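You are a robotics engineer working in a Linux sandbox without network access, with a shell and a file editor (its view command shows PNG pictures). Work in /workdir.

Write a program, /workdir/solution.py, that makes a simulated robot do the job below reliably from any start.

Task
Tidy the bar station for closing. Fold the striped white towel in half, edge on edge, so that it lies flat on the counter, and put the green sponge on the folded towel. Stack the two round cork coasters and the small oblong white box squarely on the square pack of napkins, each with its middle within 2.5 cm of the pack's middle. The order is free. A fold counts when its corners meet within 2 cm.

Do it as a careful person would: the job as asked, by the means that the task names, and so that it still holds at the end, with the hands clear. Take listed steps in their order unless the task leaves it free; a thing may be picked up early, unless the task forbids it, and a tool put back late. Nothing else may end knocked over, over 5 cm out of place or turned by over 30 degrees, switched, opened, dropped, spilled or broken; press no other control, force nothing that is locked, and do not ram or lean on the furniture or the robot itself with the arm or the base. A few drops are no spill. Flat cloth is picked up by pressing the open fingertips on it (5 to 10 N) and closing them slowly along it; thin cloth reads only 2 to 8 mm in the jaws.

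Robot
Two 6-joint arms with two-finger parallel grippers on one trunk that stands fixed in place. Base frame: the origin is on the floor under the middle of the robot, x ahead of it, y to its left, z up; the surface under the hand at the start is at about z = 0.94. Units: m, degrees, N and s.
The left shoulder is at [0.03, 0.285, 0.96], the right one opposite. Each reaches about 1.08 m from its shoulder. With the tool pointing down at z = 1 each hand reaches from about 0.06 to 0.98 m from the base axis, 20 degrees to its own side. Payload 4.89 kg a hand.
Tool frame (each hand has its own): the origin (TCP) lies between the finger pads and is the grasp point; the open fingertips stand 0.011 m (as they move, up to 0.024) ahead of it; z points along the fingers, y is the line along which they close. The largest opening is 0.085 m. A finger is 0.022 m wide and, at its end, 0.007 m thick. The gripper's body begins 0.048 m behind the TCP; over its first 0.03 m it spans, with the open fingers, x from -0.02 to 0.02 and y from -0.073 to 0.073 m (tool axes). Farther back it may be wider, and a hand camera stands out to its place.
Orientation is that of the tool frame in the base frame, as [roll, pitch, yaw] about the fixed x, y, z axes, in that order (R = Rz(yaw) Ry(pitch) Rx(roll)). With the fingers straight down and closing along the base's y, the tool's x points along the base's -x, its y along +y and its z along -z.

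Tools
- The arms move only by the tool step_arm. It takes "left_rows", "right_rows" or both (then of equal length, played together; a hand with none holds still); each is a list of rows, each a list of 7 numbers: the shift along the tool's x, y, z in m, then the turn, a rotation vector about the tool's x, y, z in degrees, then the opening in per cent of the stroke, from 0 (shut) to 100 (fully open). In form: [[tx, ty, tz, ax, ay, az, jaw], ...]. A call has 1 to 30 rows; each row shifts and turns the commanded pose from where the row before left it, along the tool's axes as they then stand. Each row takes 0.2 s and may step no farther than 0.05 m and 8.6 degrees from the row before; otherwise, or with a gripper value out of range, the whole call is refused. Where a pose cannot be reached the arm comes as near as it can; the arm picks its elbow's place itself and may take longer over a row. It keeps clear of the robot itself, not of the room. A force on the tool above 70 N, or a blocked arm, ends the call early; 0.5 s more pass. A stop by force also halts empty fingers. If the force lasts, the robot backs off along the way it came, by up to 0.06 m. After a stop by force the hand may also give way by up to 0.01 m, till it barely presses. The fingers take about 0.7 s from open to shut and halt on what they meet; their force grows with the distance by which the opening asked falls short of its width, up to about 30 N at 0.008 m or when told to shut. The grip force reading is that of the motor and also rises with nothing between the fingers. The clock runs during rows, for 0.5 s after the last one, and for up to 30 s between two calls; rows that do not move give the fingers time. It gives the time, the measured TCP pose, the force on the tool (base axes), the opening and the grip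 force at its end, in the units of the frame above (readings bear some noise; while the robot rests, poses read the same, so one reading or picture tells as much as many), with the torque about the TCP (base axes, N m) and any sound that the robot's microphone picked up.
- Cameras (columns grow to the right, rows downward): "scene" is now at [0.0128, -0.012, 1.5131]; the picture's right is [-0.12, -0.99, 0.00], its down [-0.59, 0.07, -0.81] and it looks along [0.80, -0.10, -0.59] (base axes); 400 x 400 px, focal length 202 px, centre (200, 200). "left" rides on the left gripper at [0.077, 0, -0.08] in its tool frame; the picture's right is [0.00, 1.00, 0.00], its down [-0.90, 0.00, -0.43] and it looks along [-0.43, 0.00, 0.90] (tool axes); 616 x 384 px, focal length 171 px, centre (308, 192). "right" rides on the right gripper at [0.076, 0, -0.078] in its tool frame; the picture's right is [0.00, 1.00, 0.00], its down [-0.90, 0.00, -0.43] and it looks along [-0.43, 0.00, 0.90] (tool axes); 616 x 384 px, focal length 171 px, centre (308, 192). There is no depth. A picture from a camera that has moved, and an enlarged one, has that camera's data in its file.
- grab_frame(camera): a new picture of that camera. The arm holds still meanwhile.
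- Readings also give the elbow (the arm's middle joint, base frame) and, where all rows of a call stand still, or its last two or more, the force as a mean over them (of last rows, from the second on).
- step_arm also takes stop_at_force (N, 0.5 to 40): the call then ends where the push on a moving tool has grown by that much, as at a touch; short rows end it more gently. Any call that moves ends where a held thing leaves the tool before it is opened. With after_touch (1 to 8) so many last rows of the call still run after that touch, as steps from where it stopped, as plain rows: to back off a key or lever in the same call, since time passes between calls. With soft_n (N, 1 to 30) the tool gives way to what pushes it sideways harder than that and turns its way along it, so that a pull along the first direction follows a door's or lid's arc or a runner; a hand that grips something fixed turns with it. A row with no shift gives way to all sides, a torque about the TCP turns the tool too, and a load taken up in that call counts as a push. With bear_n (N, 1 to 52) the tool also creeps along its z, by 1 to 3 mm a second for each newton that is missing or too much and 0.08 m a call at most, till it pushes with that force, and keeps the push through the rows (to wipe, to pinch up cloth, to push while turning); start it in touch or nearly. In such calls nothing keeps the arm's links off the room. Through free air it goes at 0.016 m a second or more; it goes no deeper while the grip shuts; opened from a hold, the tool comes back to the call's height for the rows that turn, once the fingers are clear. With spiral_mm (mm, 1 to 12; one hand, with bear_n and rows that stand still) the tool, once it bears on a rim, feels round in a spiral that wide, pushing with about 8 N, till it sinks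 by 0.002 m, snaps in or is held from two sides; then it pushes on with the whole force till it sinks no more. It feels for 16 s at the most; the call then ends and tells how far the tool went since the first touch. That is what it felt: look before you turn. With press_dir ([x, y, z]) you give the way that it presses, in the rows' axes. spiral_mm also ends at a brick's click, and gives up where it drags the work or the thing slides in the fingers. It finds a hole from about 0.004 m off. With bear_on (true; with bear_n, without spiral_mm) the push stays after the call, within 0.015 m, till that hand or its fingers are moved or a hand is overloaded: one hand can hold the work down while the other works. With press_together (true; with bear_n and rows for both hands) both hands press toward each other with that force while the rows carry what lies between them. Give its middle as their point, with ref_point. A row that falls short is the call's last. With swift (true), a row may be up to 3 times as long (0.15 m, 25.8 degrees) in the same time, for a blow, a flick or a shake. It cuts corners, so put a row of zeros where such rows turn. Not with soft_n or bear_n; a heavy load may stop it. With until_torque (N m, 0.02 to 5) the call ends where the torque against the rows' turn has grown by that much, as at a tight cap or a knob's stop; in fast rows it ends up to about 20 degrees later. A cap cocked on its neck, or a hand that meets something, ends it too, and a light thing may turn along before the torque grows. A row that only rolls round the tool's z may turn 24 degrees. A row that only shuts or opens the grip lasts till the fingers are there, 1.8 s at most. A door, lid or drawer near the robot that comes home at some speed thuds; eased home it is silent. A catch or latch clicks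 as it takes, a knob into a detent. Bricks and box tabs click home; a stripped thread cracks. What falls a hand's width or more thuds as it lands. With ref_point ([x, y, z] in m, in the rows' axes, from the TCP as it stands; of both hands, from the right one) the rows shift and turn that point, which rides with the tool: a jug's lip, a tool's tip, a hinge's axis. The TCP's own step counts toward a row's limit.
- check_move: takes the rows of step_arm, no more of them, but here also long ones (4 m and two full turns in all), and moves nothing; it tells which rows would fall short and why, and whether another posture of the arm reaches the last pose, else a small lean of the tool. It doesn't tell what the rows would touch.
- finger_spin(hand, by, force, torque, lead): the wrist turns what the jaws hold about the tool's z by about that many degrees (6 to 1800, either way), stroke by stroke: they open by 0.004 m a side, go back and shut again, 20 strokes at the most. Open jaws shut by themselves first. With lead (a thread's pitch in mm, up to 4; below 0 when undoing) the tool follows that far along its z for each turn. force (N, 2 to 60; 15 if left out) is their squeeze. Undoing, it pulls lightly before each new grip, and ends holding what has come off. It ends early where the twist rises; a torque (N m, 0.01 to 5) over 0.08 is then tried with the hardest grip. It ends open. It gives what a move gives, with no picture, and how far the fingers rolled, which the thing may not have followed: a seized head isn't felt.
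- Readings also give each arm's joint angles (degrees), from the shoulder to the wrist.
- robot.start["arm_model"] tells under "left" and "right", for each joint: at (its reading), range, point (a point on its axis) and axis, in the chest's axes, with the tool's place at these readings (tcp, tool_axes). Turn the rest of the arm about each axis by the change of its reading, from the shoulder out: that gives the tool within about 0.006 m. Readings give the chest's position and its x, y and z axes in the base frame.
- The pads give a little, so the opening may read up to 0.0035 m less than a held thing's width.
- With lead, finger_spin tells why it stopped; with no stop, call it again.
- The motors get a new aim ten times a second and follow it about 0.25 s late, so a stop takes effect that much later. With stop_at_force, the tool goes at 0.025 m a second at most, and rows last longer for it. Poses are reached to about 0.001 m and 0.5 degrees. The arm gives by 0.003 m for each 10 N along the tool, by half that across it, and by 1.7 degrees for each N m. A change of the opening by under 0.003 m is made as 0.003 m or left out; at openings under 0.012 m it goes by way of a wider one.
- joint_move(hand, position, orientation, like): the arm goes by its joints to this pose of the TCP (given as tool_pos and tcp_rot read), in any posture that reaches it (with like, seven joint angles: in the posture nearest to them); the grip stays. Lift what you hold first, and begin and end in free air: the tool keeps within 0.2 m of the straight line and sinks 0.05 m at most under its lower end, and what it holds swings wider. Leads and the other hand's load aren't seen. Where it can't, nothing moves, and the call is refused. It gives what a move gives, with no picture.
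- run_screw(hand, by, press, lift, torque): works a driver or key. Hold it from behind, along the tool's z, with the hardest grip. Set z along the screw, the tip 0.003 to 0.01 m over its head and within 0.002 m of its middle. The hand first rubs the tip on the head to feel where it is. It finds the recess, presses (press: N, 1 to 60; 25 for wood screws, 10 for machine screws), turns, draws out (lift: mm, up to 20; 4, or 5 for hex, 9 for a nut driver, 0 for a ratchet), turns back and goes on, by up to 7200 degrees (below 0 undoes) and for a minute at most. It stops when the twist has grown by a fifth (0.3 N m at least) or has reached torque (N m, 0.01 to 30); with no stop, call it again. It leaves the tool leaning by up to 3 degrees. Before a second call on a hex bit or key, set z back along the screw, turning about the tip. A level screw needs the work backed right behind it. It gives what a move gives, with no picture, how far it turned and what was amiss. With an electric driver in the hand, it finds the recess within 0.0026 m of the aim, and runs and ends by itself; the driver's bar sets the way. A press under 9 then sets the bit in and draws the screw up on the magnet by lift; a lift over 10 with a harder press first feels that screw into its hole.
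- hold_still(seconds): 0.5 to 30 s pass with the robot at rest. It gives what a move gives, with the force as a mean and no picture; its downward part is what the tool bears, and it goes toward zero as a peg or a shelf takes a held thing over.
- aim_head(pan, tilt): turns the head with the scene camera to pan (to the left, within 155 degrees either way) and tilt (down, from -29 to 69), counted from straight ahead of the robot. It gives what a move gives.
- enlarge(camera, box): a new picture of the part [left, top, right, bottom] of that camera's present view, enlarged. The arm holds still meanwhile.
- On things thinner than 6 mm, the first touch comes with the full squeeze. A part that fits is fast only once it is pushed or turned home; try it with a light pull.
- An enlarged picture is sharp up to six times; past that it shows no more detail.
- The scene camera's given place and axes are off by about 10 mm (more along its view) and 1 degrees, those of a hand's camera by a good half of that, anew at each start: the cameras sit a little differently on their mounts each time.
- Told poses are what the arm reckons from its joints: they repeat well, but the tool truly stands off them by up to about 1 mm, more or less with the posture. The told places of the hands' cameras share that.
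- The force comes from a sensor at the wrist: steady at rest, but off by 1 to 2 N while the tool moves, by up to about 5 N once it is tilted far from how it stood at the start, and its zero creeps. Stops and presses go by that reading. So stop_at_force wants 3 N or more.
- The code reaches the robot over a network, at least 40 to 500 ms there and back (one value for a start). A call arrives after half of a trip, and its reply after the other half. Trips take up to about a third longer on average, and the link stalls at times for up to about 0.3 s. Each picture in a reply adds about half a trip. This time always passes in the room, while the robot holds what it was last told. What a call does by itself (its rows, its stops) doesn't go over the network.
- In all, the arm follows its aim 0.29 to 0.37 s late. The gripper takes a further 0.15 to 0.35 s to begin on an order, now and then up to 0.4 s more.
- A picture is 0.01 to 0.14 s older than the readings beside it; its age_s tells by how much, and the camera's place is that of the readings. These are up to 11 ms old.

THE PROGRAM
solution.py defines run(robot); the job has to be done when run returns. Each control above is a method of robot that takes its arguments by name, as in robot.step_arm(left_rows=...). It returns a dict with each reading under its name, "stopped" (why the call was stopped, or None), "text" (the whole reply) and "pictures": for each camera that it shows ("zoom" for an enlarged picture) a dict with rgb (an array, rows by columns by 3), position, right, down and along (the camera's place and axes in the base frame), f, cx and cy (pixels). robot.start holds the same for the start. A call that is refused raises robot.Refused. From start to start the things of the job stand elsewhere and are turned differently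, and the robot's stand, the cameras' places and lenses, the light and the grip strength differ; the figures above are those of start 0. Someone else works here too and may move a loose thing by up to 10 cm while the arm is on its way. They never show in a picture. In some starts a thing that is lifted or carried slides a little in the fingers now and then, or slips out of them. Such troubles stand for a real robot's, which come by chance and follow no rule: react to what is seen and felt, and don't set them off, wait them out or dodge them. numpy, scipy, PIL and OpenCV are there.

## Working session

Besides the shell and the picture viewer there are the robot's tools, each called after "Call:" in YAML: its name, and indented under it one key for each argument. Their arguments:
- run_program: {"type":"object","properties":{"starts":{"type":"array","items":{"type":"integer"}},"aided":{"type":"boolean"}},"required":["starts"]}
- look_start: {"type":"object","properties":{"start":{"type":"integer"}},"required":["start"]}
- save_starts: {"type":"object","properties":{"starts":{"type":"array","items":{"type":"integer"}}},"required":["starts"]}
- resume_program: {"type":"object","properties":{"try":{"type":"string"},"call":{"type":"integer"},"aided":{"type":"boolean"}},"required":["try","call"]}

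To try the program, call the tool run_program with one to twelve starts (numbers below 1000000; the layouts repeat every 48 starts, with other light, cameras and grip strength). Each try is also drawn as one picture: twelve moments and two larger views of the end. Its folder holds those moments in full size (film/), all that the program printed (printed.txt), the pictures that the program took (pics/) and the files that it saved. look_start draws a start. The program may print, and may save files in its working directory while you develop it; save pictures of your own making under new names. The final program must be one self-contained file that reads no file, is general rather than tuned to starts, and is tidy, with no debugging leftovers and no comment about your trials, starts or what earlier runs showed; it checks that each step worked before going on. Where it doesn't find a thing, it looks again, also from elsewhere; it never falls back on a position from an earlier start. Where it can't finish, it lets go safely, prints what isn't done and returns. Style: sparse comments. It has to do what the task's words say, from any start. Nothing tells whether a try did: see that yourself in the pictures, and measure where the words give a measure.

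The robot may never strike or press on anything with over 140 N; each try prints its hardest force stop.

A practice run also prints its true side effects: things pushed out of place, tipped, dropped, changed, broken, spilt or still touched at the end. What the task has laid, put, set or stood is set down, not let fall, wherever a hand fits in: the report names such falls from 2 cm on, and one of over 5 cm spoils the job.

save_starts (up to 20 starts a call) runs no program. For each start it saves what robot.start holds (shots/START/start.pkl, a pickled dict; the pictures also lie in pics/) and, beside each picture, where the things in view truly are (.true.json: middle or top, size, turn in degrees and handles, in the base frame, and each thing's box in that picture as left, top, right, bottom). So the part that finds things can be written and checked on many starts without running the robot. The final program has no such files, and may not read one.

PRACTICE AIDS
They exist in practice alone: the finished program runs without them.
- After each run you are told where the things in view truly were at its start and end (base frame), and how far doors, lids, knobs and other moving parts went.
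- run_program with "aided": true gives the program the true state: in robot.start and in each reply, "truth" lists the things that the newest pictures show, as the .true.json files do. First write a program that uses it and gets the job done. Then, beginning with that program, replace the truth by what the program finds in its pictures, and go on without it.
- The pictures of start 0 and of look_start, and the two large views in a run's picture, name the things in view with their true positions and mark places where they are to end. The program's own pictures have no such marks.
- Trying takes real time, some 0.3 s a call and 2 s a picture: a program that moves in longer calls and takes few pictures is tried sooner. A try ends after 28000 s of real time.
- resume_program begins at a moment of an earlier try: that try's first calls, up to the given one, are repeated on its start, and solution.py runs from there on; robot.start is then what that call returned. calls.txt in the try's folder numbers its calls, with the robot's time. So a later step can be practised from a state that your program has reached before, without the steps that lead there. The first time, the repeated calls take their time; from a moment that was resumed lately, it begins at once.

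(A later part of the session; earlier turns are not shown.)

View /workdir/runs/121_start361/film.png

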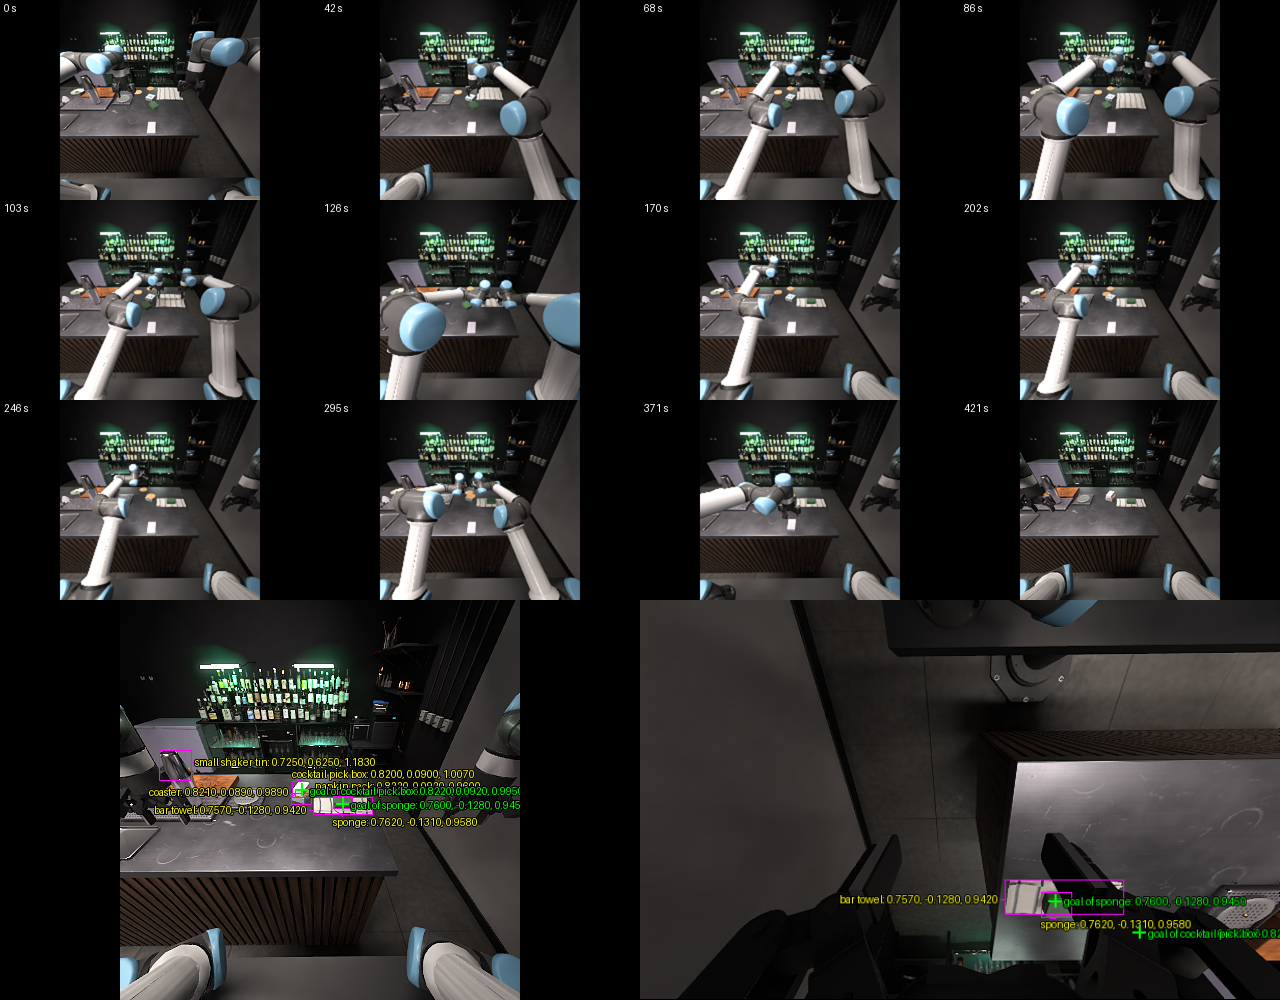

